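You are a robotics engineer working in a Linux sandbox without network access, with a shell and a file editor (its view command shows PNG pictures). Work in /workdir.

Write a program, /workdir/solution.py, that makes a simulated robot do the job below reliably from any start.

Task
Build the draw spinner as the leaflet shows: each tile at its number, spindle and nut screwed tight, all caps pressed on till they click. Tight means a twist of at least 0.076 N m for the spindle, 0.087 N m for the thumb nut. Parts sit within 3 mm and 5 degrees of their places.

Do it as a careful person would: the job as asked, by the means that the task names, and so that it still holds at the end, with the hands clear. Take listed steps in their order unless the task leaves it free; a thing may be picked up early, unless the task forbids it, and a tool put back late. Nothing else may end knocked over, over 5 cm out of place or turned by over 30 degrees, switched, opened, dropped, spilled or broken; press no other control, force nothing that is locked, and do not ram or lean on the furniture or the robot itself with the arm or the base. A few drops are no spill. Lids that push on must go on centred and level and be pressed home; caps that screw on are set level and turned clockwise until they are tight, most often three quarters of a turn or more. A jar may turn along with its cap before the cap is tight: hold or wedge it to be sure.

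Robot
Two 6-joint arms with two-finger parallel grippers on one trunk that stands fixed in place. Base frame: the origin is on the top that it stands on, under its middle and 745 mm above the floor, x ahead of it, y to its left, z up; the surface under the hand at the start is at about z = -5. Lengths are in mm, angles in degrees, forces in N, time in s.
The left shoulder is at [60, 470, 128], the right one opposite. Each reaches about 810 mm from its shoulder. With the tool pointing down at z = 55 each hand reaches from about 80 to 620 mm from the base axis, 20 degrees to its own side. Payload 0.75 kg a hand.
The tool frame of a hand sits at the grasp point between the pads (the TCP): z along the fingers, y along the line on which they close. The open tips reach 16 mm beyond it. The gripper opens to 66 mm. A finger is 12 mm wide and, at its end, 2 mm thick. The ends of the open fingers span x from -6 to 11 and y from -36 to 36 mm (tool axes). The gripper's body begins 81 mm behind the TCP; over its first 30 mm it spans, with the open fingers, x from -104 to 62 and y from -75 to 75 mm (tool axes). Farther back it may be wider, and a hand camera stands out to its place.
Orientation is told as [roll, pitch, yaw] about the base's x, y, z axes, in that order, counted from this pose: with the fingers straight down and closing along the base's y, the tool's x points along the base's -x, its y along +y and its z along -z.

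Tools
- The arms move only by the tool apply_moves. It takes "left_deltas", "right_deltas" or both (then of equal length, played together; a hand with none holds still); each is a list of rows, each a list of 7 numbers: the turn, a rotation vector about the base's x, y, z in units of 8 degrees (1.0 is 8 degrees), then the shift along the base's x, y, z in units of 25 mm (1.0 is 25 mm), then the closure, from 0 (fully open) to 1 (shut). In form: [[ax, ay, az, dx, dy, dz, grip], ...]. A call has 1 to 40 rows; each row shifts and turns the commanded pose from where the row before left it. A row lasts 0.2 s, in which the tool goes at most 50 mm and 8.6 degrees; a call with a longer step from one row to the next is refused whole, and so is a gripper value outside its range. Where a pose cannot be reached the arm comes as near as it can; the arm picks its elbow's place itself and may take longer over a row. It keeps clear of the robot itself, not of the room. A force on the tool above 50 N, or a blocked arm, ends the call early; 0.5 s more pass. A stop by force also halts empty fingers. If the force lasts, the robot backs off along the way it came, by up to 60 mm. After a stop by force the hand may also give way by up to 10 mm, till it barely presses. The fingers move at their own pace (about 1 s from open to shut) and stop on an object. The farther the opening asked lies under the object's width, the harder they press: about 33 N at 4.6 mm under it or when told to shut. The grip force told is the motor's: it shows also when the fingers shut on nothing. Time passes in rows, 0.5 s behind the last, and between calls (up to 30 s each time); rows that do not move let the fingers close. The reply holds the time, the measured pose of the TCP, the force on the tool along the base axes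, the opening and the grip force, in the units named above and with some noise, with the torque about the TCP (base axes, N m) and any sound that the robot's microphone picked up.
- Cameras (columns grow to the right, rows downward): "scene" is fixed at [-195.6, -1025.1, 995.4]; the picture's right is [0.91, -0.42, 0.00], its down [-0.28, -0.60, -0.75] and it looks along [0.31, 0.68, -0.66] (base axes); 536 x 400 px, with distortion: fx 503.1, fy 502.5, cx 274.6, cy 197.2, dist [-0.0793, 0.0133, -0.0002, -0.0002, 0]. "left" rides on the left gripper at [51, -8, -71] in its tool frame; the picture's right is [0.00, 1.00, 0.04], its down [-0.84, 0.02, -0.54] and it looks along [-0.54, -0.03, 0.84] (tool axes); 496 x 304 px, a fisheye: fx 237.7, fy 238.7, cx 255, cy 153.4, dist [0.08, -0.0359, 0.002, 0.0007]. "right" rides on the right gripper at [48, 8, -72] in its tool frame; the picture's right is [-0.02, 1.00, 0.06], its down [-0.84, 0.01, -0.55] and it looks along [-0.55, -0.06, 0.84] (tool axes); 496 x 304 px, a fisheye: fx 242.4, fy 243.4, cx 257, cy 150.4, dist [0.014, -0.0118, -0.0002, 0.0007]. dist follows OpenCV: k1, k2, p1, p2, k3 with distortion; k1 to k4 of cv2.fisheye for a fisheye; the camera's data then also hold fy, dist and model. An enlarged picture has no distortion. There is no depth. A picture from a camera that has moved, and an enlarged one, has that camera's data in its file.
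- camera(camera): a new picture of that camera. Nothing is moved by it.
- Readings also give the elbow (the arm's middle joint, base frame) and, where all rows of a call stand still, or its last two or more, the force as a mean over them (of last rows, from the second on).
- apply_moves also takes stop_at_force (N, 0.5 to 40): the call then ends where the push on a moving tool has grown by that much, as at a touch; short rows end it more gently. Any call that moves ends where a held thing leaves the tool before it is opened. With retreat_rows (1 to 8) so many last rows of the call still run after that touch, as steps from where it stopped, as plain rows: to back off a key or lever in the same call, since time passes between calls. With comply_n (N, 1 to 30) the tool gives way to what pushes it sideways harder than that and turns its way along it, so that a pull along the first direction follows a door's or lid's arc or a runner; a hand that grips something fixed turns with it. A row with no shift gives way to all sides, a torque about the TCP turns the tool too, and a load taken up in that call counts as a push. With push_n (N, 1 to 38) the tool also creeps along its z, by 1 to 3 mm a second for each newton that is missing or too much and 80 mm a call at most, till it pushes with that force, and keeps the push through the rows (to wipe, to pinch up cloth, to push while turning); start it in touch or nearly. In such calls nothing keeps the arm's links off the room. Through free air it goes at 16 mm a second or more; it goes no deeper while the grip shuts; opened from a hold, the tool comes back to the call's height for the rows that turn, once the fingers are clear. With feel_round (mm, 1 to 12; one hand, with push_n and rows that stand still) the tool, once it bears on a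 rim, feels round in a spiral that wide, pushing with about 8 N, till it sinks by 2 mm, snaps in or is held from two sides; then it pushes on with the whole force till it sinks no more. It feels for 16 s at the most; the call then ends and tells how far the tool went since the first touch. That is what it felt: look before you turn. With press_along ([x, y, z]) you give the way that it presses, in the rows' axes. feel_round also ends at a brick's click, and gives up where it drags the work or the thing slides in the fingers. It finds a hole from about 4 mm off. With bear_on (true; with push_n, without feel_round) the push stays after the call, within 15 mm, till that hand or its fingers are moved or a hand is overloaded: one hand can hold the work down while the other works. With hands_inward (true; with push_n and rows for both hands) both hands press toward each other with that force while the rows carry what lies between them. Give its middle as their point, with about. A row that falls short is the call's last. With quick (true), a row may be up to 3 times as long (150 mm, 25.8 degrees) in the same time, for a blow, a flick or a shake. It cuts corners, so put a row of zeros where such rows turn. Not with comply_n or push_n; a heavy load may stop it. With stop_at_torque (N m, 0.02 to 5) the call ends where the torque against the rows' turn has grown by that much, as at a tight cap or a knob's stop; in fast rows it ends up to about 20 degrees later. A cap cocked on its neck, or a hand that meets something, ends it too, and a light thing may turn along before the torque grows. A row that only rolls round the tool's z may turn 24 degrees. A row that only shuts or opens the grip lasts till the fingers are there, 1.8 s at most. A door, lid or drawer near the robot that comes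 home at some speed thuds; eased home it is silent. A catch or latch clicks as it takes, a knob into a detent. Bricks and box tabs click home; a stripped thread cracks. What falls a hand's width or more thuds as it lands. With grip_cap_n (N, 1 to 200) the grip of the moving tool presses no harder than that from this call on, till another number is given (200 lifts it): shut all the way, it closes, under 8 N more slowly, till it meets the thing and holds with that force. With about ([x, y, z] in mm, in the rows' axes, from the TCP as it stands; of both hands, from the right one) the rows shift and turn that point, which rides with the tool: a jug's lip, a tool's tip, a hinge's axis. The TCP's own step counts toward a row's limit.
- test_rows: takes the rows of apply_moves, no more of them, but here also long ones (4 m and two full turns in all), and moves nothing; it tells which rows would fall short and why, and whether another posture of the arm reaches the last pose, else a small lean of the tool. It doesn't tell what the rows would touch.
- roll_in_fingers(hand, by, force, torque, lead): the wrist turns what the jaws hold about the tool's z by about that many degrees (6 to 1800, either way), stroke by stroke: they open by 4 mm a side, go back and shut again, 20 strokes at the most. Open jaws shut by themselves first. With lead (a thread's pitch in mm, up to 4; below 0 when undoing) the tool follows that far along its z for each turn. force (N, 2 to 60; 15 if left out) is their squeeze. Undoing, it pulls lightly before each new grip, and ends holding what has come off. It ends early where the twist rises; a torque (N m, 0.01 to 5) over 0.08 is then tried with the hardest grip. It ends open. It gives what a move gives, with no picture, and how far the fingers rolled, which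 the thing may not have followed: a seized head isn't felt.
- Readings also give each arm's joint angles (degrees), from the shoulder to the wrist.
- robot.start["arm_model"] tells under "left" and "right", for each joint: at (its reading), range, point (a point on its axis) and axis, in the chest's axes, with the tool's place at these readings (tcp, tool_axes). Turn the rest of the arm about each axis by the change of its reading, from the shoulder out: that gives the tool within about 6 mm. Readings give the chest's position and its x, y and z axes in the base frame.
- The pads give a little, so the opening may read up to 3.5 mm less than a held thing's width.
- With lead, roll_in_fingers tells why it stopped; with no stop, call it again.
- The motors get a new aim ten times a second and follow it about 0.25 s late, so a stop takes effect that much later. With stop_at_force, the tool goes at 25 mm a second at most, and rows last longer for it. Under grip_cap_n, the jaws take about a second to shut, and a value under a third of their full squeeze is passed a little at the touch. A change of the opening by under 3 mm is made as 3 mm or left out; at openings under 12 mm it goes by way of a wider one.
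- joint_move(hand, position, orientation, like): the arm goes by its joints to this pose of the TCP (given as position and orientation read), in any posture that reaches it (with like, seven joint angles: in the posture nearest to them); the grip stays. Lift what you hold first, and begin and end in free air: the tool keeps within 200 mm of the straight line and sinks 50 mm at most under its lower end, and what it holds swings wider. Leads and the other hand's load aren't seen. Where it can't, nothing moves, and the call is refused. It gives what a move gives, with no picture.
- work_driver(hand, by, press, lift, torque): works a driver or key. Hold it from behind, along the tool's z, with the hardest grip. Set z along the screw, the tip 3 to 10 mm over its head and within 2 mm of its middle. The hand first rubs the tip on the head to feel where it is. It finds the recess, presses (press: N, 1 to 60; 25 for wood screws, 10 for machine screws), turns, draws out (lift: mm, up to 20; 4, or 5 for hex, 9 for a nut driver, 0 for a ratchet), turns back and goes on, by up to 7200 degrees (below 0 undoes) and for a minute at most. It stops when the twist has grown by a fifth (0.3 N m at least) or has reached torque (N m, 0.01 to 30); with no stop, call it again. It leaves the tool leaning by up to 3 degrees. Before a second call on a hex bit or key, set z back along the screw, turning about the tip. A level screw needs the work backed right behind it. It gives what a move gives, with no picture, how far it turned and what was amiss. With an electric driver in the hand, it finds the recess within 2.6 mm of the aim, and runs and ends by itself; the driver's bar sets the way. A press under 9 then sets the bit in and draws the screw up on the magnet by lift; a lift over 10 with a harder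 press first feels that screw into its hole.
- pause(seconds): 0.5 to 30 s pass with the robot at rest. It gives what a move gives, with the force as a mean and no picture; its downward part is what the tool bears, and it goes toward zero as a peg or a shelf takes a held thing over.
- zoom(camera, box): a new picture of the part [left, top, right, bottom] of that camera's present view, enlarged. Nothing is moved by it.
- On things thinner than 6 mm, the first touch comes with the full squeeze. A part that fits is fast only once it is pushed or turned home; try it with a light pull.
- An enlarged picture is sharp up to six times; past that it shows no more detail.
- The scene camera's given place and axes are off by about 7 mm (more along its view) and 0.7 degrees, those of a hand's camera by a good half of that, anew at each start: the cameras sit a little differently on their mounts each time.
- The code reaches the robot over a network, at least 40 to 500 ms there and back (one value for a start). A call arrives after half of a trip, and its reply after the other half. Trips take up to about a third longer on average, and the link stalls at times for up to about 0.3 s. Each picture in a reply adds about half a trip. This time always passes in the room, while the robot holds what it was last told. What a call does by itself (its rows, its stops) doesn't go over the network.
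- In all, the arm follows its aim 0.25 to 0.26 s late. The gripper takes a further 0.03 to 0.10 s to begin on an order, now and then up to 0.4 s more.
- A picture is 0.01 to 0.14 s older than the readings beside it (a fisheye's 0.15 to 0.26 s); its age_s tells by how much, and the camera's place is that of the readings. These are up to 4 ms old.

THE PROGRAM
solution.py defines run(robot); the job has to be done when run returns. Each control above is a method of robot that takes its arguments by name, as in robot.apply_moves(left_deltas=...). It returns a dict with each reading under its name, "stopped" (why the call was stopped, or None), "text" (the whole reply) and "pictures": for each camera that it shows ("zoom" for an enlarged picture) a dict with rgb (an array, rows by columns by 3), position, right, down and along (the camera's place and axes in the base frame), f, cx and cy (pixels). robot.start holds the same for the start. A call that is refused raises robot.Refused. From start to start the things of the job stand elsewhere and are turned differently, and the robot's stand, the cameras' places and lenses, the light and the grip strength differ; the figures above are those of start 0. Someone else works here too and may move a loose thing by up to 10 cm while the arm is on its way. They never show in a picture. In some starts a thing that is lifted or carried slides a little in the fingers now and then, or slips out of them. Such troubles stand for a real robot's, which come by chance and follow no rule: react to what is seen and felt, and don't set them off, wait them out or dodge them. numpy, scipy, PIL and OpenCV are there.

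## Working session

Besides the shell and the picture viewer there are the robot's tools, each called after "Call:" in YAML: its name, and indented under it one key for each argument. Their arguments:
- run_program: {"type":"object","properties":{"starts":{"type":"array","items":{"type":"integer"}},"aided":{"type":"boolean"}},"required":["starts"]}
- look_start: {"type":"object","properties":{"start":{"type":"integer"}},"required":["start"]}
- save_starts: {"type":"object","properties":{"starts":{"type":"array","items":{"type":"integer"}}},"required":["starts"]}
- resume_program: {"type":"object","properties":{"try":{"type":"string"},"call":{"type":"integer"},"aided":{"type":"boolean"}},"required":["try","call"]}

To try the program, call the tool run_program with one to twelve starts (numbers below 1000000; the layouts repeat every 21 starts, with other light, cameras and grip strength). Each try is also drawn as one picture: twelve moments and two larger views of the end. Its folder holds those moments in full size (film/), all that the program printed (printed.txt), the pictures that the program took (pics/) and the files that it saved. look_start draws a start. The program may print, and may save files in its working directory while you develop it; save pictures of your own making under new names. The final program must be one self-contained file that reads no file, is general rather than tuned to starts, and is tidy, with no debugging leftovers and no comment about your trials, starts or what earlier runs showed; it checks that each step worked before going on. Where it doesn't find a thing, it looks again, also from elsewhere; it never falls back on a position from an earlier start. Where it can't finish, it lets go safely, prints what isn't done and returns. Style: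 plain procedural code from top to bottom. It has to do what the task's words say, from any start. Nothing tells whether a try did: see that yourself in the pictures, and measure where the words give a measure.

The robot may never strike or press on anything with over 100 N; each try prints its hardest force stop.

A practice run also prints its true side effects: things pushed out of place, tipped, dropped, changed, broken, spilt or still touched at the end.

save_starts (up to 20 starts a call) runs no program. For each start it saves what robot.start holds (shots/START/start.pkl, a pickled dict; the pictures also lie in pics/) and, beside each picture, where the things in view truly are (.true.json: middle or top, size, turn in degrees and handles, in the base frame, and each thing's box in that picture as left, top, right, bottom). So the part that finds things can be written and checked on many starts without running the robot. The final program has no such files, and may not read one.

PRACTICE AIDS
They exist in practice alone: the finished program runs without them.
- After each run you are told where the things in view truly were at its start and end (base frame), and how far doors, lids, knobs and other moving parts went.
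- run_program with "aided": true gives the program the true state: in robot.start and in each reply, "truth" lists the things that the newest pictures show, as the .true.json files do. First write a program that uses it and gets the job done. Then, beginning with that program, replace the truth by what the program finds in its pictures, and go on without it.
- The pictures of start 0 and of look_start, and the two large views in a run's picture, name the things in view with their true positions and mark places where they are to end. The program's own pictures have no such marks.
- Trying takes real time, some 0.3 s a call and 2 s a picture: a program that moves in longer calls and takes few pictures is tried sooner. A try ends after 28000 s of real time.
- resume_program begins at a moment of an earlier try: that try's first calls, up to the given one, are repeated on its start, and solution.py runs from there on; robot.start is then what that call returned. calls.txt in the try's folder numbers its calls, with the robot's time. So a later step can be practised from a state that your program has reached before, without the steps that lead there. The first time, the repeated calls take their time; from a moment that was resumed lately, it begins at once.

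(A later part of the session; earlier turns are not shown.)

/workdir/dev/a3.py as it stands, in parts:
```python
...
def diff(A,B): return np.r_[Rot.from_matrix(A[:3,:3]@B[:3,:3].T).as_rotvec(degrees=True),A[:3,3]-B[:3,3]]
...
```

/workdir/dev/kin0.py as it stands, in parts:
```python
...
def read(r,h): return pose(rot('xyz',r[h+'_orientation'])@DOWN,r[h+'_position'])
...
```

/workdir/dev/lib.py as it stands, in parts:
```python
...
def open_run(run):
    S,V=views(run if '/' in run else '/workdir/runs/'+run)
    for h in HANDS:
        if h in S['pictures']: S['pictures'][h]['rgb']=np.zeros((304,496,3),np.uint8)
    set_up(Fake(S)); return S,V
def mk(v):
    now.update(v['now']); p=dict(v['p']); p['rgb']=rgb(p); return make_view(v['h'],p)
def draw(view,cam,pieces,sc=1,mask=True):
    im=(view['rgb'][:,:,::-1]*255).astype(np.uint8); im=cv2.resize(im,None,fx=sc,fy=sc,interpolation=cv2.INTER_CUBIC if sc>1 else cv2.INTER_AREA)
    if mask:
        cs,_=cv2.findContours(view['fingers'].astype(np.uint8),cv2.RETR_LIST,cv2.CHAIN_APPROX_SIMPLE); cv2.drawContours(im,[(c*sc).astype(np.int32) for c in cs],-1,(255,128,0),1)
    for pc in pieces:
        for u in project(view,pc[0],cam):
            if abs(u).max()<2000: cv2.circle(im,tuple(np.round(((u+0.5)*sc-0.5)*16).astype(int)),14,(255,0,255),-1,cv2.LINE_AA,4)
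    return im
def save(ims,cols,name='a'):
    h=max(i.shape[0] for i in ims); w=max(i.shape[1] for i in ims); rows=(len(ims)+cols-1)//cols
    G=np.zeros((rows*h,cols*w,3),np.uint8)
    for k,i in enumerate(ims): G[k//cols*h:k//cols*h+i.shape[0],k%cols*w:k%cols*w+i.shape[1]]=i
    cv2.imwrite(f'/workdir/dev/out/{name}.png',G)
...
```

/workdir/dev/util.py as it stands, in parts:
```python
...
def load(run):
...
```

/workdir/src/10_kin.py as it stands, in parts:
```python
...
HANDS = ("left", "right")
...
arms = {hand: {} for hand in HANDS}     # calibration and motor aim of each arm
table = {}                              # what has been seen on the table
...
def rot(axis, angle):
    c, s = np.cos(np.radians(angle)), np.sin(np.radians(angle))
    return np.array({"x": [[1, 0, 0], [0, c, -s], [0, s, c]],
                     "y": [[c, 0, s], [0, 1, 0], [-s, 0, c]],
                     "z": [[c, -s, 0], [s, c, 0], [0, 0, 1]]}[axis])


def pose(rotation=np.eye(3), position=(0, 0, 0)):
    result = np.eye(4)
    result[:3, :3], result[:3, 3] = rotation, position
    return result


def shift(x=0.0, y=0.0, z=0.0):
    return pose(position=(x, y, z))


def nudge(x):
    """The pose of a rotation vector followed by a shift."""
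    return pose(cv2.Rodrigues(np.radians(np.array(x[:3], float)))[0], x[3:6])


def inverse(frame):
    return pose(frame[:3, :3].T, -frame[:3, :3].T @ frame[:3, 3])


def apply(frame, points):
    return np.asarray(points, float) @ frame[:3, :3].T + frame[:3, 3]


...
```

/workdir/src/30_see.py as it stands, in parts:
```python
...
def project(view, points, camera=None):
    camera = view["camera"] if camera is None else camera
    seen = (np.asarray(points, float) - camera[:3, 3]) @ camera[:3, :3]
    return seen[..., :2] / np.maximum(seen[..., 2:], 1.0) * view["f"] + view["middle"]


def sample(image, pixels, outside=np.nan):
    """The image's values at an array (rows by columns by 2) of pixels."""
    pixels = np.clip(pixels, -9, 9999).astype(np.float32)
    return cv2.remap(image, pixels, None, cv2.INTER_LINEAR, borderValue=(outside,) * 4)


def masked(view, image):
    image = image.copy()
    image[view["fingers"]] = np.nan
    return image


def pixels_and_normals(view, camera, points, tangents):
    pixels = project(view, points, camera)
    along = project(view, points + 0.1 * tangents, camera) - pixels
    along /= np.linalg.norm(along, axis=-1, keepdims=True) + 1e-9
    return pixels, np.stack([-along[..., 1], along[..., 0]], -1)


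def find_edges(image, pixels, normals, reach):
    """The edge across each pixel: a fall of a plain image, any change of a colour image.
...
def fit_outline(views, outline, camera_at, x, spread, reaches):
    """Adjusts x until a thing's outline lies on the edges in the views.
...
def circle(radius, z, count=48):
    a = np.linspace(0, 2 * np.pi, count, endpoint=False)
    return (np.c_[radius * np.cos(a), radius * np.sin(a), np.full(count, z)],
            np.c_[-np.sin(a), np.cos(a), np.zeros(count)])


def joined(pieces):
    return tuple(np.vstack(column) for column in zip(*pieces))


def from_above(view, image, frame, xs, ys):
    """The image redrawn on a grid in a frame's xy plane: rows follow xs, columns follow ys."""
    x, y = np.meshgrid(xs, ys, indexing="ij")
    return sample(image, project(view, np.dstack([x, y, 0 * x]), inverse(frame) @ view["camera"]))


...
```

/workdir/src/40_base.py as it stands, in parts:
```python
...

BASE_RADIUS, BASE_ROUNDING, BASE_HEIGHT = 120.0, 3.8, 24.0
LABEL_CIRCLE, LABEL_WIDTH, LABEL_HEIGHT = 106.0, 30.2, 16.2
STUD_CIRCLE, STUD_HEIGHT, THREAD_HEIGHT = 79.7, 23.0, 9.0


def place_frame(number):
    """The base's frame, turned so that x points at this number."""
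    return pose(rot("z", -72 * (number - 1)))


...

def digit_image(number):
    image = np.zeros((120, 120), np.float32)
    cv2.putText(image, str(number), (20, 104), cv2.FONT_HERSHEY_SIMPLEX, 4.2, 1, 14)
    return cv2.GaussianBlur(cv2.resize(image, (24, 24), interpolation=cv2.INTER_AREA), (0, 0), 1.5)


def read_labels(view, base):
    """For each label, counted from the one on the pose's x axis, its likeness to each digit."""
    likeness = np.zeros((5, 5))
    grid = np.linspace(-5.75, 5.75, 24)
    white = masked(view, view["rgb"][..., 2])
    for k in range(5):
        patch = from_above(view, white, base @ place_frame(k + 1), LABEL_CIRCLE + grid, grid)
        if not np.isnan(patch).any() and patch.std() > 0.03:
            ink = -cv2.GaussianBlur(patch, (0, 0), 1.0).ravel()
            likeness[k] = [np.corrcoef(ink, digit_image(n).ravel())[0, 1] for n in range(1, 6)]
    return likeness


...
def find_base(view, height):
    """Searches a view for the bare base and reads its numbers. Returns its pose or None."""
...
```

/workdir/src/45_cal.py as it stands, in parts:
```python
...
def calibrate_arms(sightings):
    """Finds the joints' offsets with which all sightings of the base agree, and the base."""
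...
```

View /workdir/dev/out/a.png

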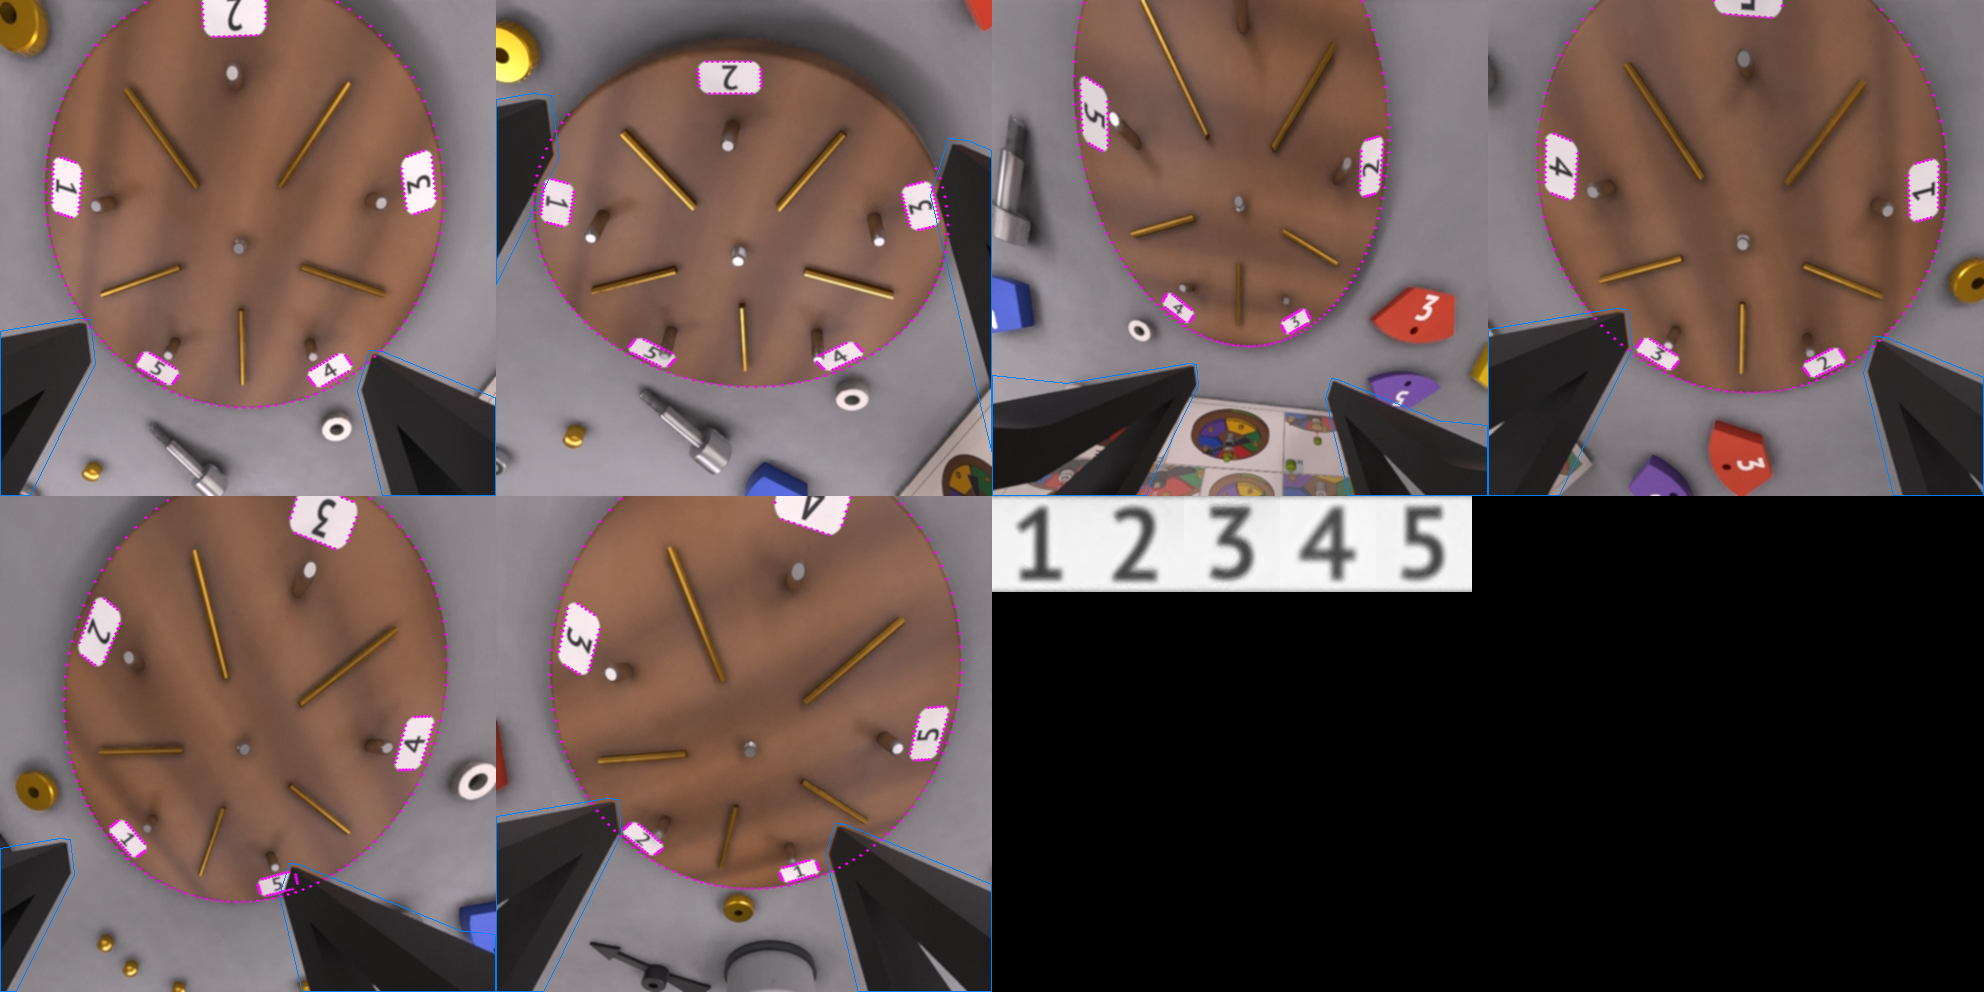

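```bash
cd /workdir && python3 - <<'E'
p='/workdir/src/40_base.py'; s=open(p).read()
i=s.index('def digit_image'); j=s.index('def read_labels')
s=s[:i]+'''def digit_image(number):
    image = np.zeros((96, 96), np.float32)
    cv2.polylines(image, [np.array(DIGIT_STROKES[number], np.int32)], False, 1, 9)
    return cv2.GaussianBlur(cv2.resize(image[8:88, 8:88], (24, 24), interpolation=cv2.INTER_AREA),
                            (0, 0), 1.2)


'''+s[j:]
s=s.replace("grid = np.linspace(-5.75, 5.75, 24)","grid = np.linspace(-6.4, 6.4, 24)").replace("ink = -cv2.GaussianBlur(patch, (0, 0), 1.0).ravel()","ink = -patch.ravel()")
s=s.replace('''

def place_frame''','''DIGIT_STROKES = {
    1: [(28, 32), (52, 15), (52, 79), (30, 79), (68, 79)],
    2: [(28, 20), (42, 15), (56, 19), (60, 32), (52, 52), (28, 79), (68, 79)],
    3: [(30, 17), (62, 17), (42, 45), (58, 48), (65, 62), (58, 76), (44, 80), (30, 77)],
    4: [(58, 82), (58, 15), (22, 59), (73, 59)],
    5: [(65, 17), (34, 17), (34, 44), (52, 45), (64, 58), (60, 74), (44, 80), (29, 77)]}


def place_frame''',1)
open(p,'w').write(s)
E
cd dev; cat >> lib.py <<'E'
def calibrated(run):
    "opens a run with the calibration that it noted, or one made here"
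    S,V=open_run(run); f=f'/workdir/dev/out/cal_{run}.pkl'; kw=None
    for n,name,k,r,t in load(run):
        if name=='note:cal': kw=k; break
    if kw is None and os.path.exists(f): kw=pickle.load(open(f,'rb'))
    if kw is None:
        for h in HANDS:
            told=arms[h]['told_mount']
            x,c=fit_outline([mk(v) for v in V if v['tag']=='fingers' and v['h']==h],finger_edges,lambda _,x:told@nudge(x),np.zeros(6),[.35]*3+[5]*3,(50,30,15,8,4,2,2)); arms[h]['mount']=told@nudge(x)
        ws=[mk(v) for v in V if v['tag']=='base']; sg=[(w,find_base(w,19)) for w in ws]; sg=[s for s in sg if s[1] is not None]; print(run,len(sg),'of',len(ws))
        calibrate_arms(sg); kw=dict(arms={h:{k:v for k,v in arms[h].items() if k!='lens'} for h in HANDS},table=dict(table)); pickle.dump(kw,open(f,'wb'))
    for h in HANDS: arms[h].update(kw['arms'][h])
    table.update(kw['table']); return S,V
E
cat > ../src/50_parts.py <<'E'
def lathe(*profile):
    return np.vstack([circle(radius, z)[0] for radius, z in profile])


def prism(half_outline, height):
    return np.array([(x, side * y, z) for x, y in half_outline for side in (1, -1)
                     for z in (0, height)])


def silhouette(view, camera, solids, spacing):
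    """Points and tangents along the outer contour of a group of convex solids."""
    hulls, pieces = [], []
    for corners in solids:
        pixels = project(view, corners, camera).astype(np.float32)
        order = cv2.convexHull(pixels, clockwise=True, returnPoints=False).ravel()
        hulls.append(pixels[order])
        loop = corners[np.r_[order, order[0]]]
        sides = np.diff(loop, axis=0)
        lengths = np.linalg.norm(sides, axis=1) + 1e-9
        places = np.arange(spacing / 2, lengths.sum(), spacing)
        k = np.searchsorted(lengths.cumsum(), places)
        tangents = sides[k] / lengths[k, None]
        pieces.append((loop[k + 1] - (lengths.cumsum()[k] - places)[:, None] * tangents, tangents))
    owners = np.concatenate([np.full(len(piece[0]), k) for k, piece in enumerate(pieces)])
    points, tangents = joined(pieces)
    free = [all(k == owner or cv2.pointPolygonTest(hull, pixel, True) < -0.5
                for k, hull in enumerate(hulls))
            for owner, pixel in zip(owners, project(view, points, camera).tolist())]
    return points[free], tangents[free]


E
cat > c6.py <<'E'
from lib import *
import collections
by=collections.defaultdict(list)
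for st in range(12):
    S,V=calibrated(f'009_start{st}')
    print(st,(table['base'][2,3]-S['truth'][0]['foot_top_z'][0]).round(1),end='; ')
    for v in V:
        if v['tag']=='close':
            t=v['note']['thing']; w=mk(v); w['rgb']=(w['rgb']*255).round().astype(np.uint8); w['t']=t; w['z']=table['z']; w['st']=st
            by['tile' if 'tile' in t['name'] else t['name']].append(w)
pickle.dump(dict(by),open('out/close.pkl','wb'))
ims=[]
for k,z,R in (('tile',14,62),('spinner arrow',5,100),('ball bearing',10,25),('thumb nut',12,25)):
    for w in by[k][:2]:
        t=w['t']; g=np.linspace(-R,R,500)
        im=from_above(w,w['rgb'].astype(np.float32),pose(rot('z',t['yaw']),[*t['centre'][:2],w['z']+z]),g,g)
        ims.append(np.nan_to_num(im).astype(np.uint8)[:,:,::-1])
save(ims[:4],4)
E
python3 c6.py
```

```text
009_start0 6 of 8
0 27.7; 009_start1 8 of 8
1 25.8; 009_start2 8 of 8
2 28.7; 009_start3 7 of 8
3 26.4; 009_start4 8 of 8
4 27.8; 009_start5 7 of 8
5 27.5; 009_start6 7 of 8
6 26.7; 009_start7 8 of 8
7 26.8; 009_start8 6 of 8
8 27.7; 009_start9 6 of 8
9 26.8; 009_start10 8 of 8
10 29.5; 009_start11 7 of 8
11 26.0; 
```

View /workdir/dev/out/a.png

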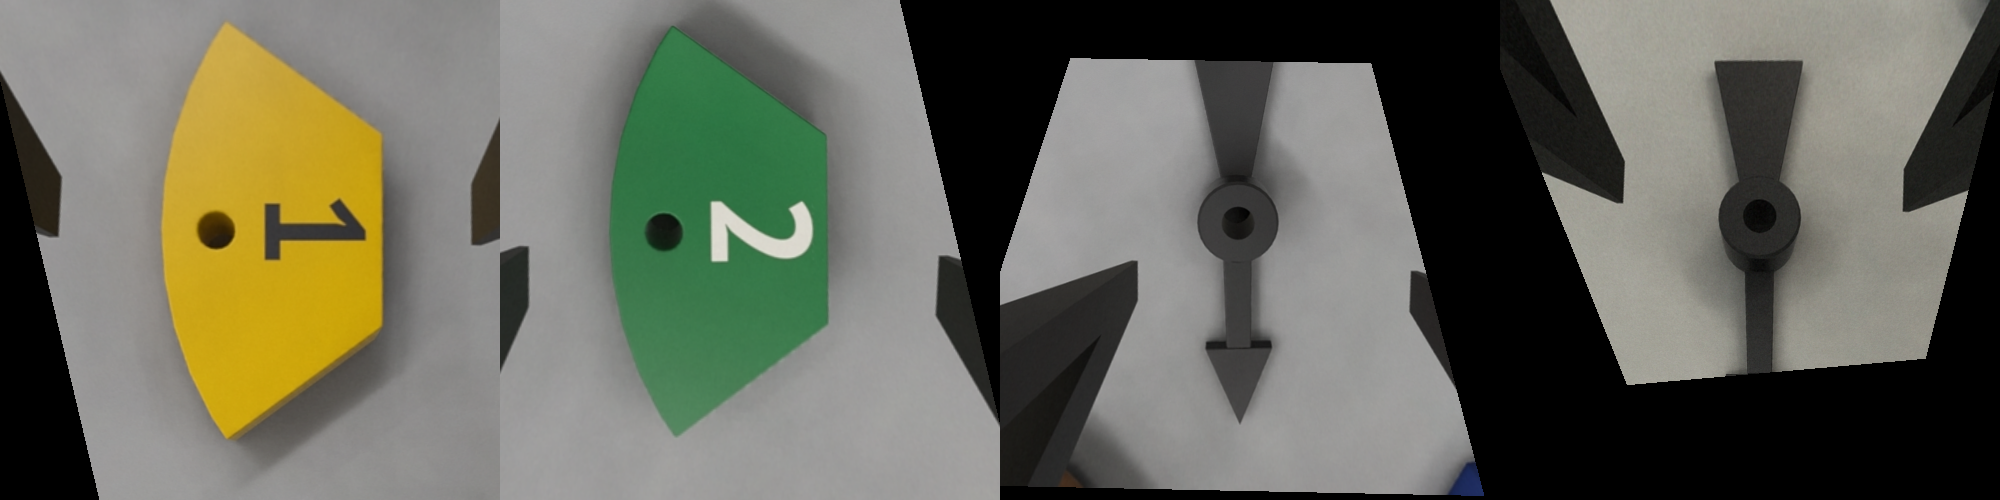

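```bash
cd /workdir/dev; cat > c7.py <<'E'
from lib import *
import sys
by=pickle.load(open('out/close.pkl','rb'))
def tile(g):
    R,xo,xi,yi,yo,rh=g; a=np.linspace(0,np.arcsin(yo/R),9)
    return [prism([(xi,yi)]+[(xo-R+R*np.cos(t),R*np.sin(t)) for t in a],14)],[circle(rh,14,16)]
def arrow(g):
    r,rh,xt,yt,y0,ys,xh,yh,xp,h,hs=g
    return [lathe((r,0),(r,20)),prism([(xt,yt),(-10,y0)],h),prism([(10,ys),(xh+1,ys)],hs),prism([(xh,yh),(xp,0)],h)],[circle(rh,20,20)]
M={'tile':(tile,[94,14,-42,24.5,53,4.6],[5,3,3,3,0.1,1],3,(14,0),-90),
 'spinner arrow':(arrow,[14.5,6,-69,18,8,5.5,57,13,89,6,6],[2,1,3,.2,3,2,4,3,3,3,3],3,(-10,0),0),
 'ball bearing':(lambda g:([lathe((15,.6),(15,9.4))],[circle(r,10,32) for r in g]),[6,8.6,12.5,14.3],[1,1,1,.3],2,(0,0),0),
 'white spacer':(lambda g:([lathe((12,.5),(12,9.5))],[circle(r,10,32) for r in g]),[6,11.5],[1,.3],2,(0,0),0),
 'thumb nut':(lambda g:([lathe((15,g[1]),(15,12-g[1]),(15-g[1],12))],[circle(g[0],12,24)]),[4.3,1],[1,.5],2,(0,0),0),
 'green end cap':(lambda g:([lathe((10,0),(10,g[0]),(g[1],17))],[circle(g[1],17,24),circle(10,g[0],32)]),[11,5],[2,1],1.5,(0,0),0),
 'brass stud cap':(lambda g:([lathe((8,g[2]),*[(8*np.cos(a),g[0]+(g[1]-g[0])*np.sin(a)) for a in np.linspace(0,1.4,6)])],[]),[9,14,0],[2,.3,.3],1,(0,0),0),
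 'spindle':(lambda g:([lathe((13-g[5],0),(13,g[5]),(13,g[0]-g[5]),(13-g[5],g[0])),lathe((g[1],g[0]),(g[1],g[2]-g[6]),(g[3],g[2])),lathe((g[3],g[2]),(g[3],88-g[4]),(2,88))],[]),[26,5.3,68,3.8,2,1,2],[2,1,3,1,1,.5,2],2,(0,0),0)}
ims=[]
for name in sys.argv[1:]:
    shape,g0,gs,sp,off,dy=M[name]; g0=np.array(g0,float); g=g0.copy(); N=len(g); D=[]
    for w in by[name][::max(1,len(by[name])//12)]:
        w['rgb']=w['rgb'].astype(np.float32)/255; t=w['t']; w['im']=masked(w,w['rgb'])
        if 'cap' in name and 'brass' in name or 'nut' in name: w['im']=masked(w,w['rgb']/(w['rgb'].sum(2,keepdims=True)+.05)*2)
        T=pose(rot('z',t['yaw']+dy),[*t['centre'][:2],w['z']-3.3])@shift(*off)
        Ts=[T]
        if t['tilt']: Ts=[pose(rot('z',t['yaw']+a),[*t['centre'][:2],w['z']-3.3+10])@pose(rot('y',98))@shift(z=-44) for a in (0,90,180,270)]
        best=(-1,)
        for T in Ts:
          for a in ((-3,0,3) if max(t['size'])>50 else (0,)):
            U=T.copy(); U[:3,:3]=rot('z',a)@T[:3,:3]
            so,mk_=shape(g); P,tn=joined([silhouette(w,inverse(U)@w['camera'],so,sp*2)]+mk_); P=apply(U,P); tn=tn@U[:3,:3].T
            d=np.array([(x,y,0) for x in np.arange(-22,23,1.) for y in np.arange(-22,23,1.)])
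            px,n=pixels_and_normals(w,w['camera'],P[None]+d[:,None],tn[None]); k=w['f']/150*0.7
            e=np.nan_to_num(np.linalg.norm(sample(w['im'],px+k*n)-sample(w['im'],px-k*n),axis=2)).clip(0,.2).mean(1)
            if e.max()>best[0]: best=(e.max(),shift(*d[e.argmax()])@U)
        D.append([w,best[1],np.zeros(4)])
    def at(T,x): U=T.copy(); U[:3,:3]=rot('z',x[3])@T[:3,:3]; U[:3,3]+=x[:3]; return U
    for reach in (10,6,4,3,2,2):
        Q=[]
        for w,T,x in D:
            cam=inverse(at(T,x))@w['camera']; so,mk_=shape(g); q=[]
            for P,tn in [silhouette(w,cam,so,sp)]+mk_:
                px,n=pixels_and_normals(w,cam,P,tn); o,st,vis=find_edges(w['im'],px,n,reach); ok=vis&(st>.02); q.append(((px+o[:,None]*n)[ok],n[ok],ok))
            Q.append(q)
        def one(k,g,x):
            w,T,_=D[k]; cam=inverse(at(T,x))@w['camera']; so,mk_=shape(g); q=Q[k]; ds=[]
            for s in so:
                p=project(w,s,cam); h=p[cv2.convexHull(p.astype(np.float32),returnPoints=False).ravel()]; e=np.roll(h,-1,0)-h; e/=np.linalg.norm(e,axis=1,keepdims=True)+1e-9; nn=np.c_[e[:,1],-e[:,0]]
                ds.append((q[0][0]@nn.T-(h*nn).sum(1)).max(1))
            return np.concatenate([np.min(ds,0)]+[((project(w,m[0][ok],cam)-u)*n).sum(1) for m,(u,n,ok) in zip(mk_,q[1:])])
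        memo={}
        def res(z):
            out=[]
            for k in range(len(D)):
                key=(k,z[:N].tobytes(),z[N+4*k:N+4*k+4].tobytes())
                if key not in memo: memo[key]=one(k,z[:N],z[N+4*k:N+4*k+4])
                out.append(memo[key])
            e=np.concatenate(out)/(.15+reach/8); res.e=np.concatenate(out)
            return np.r_[np.sign(e)*np.sqrt(np.log1p(e*e))/2,(z[:N]-g0)/gs,(z[N:].reshape(-1,4)/[9,9,1.5,5]).ravel()]
        s=least_squares(res,np.r_[g,np.concatenate([d[2] for d in D])],max_nfev=8); g=s.x[:N]; res(s.x)
        for k,d in enumerate(D): d[2]=s.x[N+4*k:N+4*k+4]
    print(name,g.round(2).tolist(),'err %.2f'%(np.median(abs(res.e))*1.48),'dz',[(d[0]['st'],float(d[2][2].round(1))) for d in D])
    for w,T,x in D[1:3]:
        cam=inverse(at(T,x))@w['camera']; so,mk_=shape(g); im=draw(w,cam,[silhouette(w,cam,so,sp)]+mk_)
        if max(w['t']['size'])<50: c=project(w,np.array([0,0,5.]),cam).astype(int).clip(100,396)*2; im=draw(w,cam,[silhouette(w,cam,so,sp)]+mk_,2)[c[1]-200:c[1]+200,c[0]-200:c[0]+200]
        else: im=im[20:420,48:448]
        ims.append(im)
save(ims,4)
E
time python3 c7.py tile 'spinner arrow' 'ball bearing' 'white spacer' 'thumb nut' 'green end cap' 'brass stud cap' spindle
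```

```text
tile [94.13, 13.91, -42.11, 24.14, 52.92, 4.81] err 0.21 dz [(0, 0.5), (1, 1.0), (2, -0.9), (2, -1.0), (3, -2.3), (4, -0.6), (5, -1.0), (6, -1.4), (7, 0.8), (8, 0.6), (9, -0.5), (10, -0.9), (11, -1.2)]
spinner arrow [14.89, 6.03, -70.11, 17.95, 5.52, 5.48, 56.6, 13.65, 87.73, 5.44, 5.78] err 0.21 dz [(0, -0.6), (1, 1.4), (2, -0.3), (3, 0.5), (6, -0.3), (9, 0.8), (10, -2.3), (11, -1.4)]
ball bearing [6.04, 8.48, 12.51, 12.51] err 0.10 dz [(0, 0.8), (1, 1.5), (2, 0.8), (4, -0.1), (5, 1.4), (9, 0.8), (10, -0.6), (11, 0.5)]
white spacer [6.03, 12.03] err 0.24 dz [(0, 0.4), (1, 1.4), (4, 1.1), (5, 1.2), (6, 1.4), (7, 0.8), (9, 1.4)]
thumb nut [4.03, 1.02] err 0.27 dz [(0, 0.2), (1, 0.9), (2, 1.0), (3, 1.6), (7, 0.7), (9, 0.0), (11, 0.4)]
green end cap [11.93, 5.02] err 0.14 dz [(2, 0.6), (4, 0.0), (5, 1.2), (7, 0.7), (8, 0.4), (9, 1.6)]
brass stud cap [10.63, 13.56, 0.18] err 0.15 dz [(0, -0.5), (1, -0.5), (1, -0.5), (2, -1.1), (3, -0.3), (4, -1.2), (5, 0.2), (6, 0.1), (7, 0.8), (8, -0.1), (9, -1.6), (11, -0.5), (11, -0.5)]
spindle [24.33, 5.3, 66.53, 3.6, 1.14, 1.17, 3.48] err 0.51 dz [(1, 1.8), (2, -0.6), (5, 0.9), (6, -0.3), (7, 0.3), (9, -0.2), (10, 0.2), (11, -1.4)]
real	0m13.644s
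user	0m22.637s
sys	0m0.841s
```

View /workdir/dev/out/a.png

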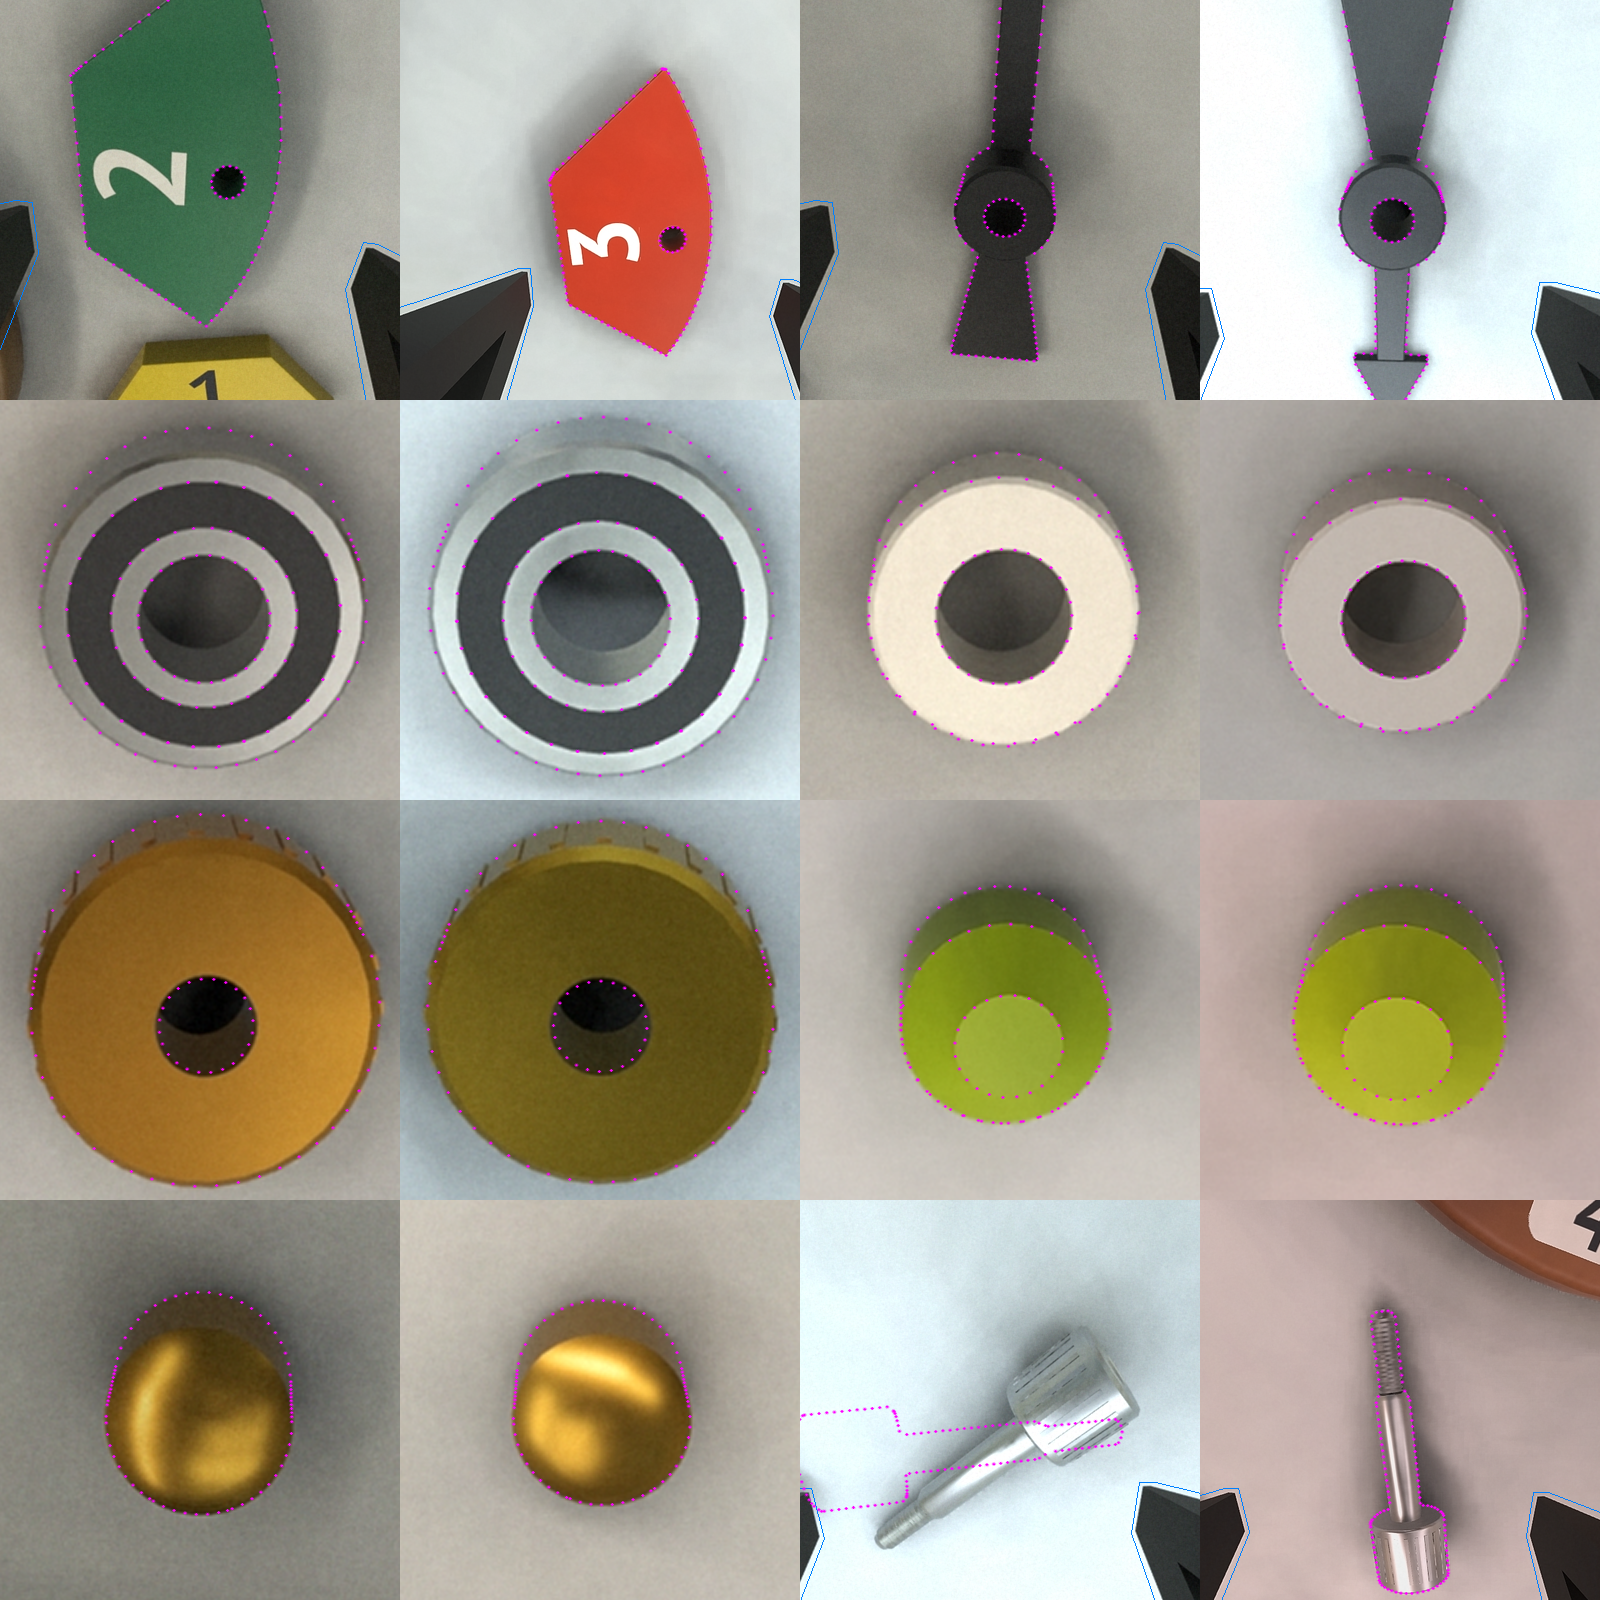

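```bash
cd /workdir/dev; python3 - <<'E'
s=open('c7.py').read()
s=s.replace("for a in (0,90,180,270)]","for a in range(0,360,9)]").replace("np.arange(-22,23,1.) for y in np.arange(-22,23,1.)","np.arange(-18,19,1.5) for y in np.arange(-18,19,1.5)").replace("k=w['f']/150*0.7","k=w['f']/150*1.0")
s=s.replace("r,rh,xt,yt,y0,ys,xh,yh,xp,h,hs=g","r,rh,xt,yt,y0,ys,xh,yh,xp,h,hs,z0,zs,rb=g").replace("[lathe((r,0),(r,20)),prism([(xt,yt),(-10,y0)],h),prism([(10,ys),(xh+1,ys)],hs),prism([(xh,yh),(xp,0)],h)]","[lathe((rb,0),(r,19.5)),prism([(xt,yt),(-10,y0)],h-z0)+[0,0,z0],prism([(10,ys),(xh+1,ys)],hs-zs)+[0,0,zs],prism([(xh,yh),(xp,0)],h-z0)+[0,0,z0]]")
s=s.replace("[14.5,6,-69,18,8,5.5,57,13,89,6,6],[2,1,3,.2,3,2,4,3,3,3,3]","[15,6,-70,18,5.5,5.5,56.5,14,88,6,6,0,0,15],[2,1,3,.2,3,2,4,3,3,3,3,3,3,1]")
s=s.replace("lathe((g[1],g[0]),(g[1],g[2]-g[6]),(g[3],g[2])),lathe((g[3],g[2]),(g[3],88-g[4]),(2,88))],[])","lathe((g[1],g[0]),(g[1],g[2]-g[6]),(g[3],g[2])),lathe((g[3],g[2]),(g[3],88-g[4]),(2,88))],[])").replace("for w,T,x in D[1:3]:","for w,T,x in D[1:5]:").replace("else: im=im[20:420,48:448]","")
open('c7.py','w').write(s)
E
time python3 c7.py 'spinner arrow' spindle
```

```text
spinner arrow [15.02, 6.03, -69.94, 17.92, 5.52, 5.47, 56.37, 13.73, 87.75, 5.49, 5.84, 0.55, 0.41, 12.31] err 0.19 dz [(0, -0.5), (1, 1.8), (2, -0.2), (3, 0.9), (6, -0.2), (9, 0.8), (10, -2.4), (11, -1.5)]
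spindle [24.04, 4.25, 68.32, 3.96, 2.24, 1.01, 1.68] err 0.62 dz [(1, 1.9), (2, -0.6), (5, 1.4), (6, 0.4), (7, 0.3), (9, -0.3), (10, -1.6), (11, -2.6)]
real	0m9.704s
user	0m14.252s
sys	0m0.116s
```

View /workdir/dev/out/a.png

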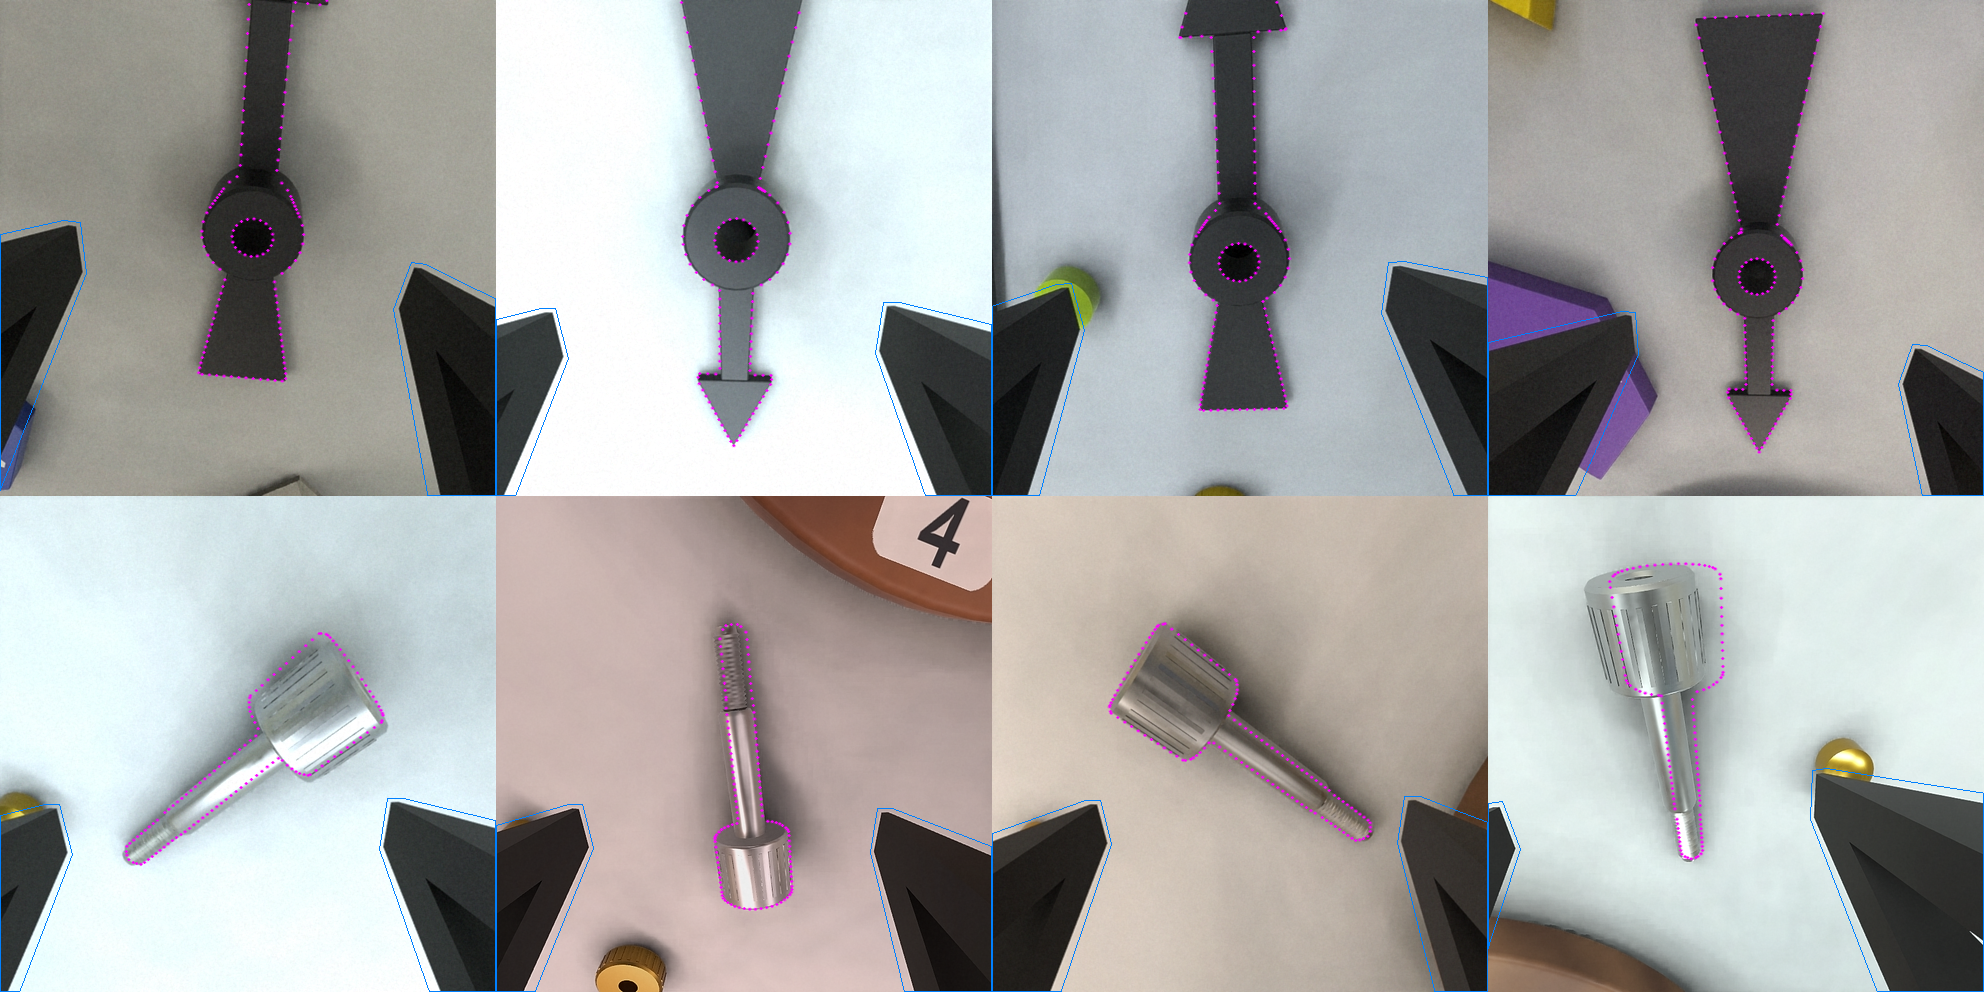

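```bash
cd /workdir; sed -i 's/= 120.0, 3.8, 24.0/= 120.0, 3.8, 27.0/; s/= 79.7, 23.0, 9.0/= 80.0, 20.0, 9.0/' src/40_base.py; cd dev; sed -i "s/table.update(kw\['table'\]); return/table.update(kw['table']); table['z']=table['base'][2,3]-BASE_HEIGHT; return/" lib.py; cat > c8.py <<'E'
from lib import *
S,V=calibrated('011_start14'); ims=[]
def busy(view):
    grey=np.sqrt(view['rgb'].mean(2))
    fine=abs(cv2.GaussianBlur(grey,(0,0),1.0)-cv2.GaussianBlur(grey,(0,0),2.0))
    n=np.median(fine); print(round(float(n),5),end=' ')
    m=(fine>max(6*n,0.0025)).astype(np.float32)
    return cv2.morphologyEx(m,cv2.MORPH_CLOSE,cv2.getStructuringElement(cv2.MORPH_ELLIPSE,(9,9)))
for v in [v for v in V if v['tag']=='survey' and v['h']=='right'][1::2]:
    w=mk(v); ims.append(draw(w,None,[],.75)); ims.append(cv2.resize(np.dstack([(busy(w)*255).astype(np.uint8)]*3),None,fx=.75,fy=.75))
by=pickle.load(open('out/close.pkl','rb'))
for w in by['spindle'][:8]:
    w['rgb']=w['rgb'].astype(np.float32)/255; b=busy(w); w['rgb'][...,0]*=1-.4*b; ims.append(draw(w,None,[],.75))
save(ims,4)
E
python3 c8.py
```

```text
0.00057 0.0005 0.00063 0.00082 0.00116 0.00092 0.00064 0.0009 0.00062 0.00076 0.00064 0.00061 
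```

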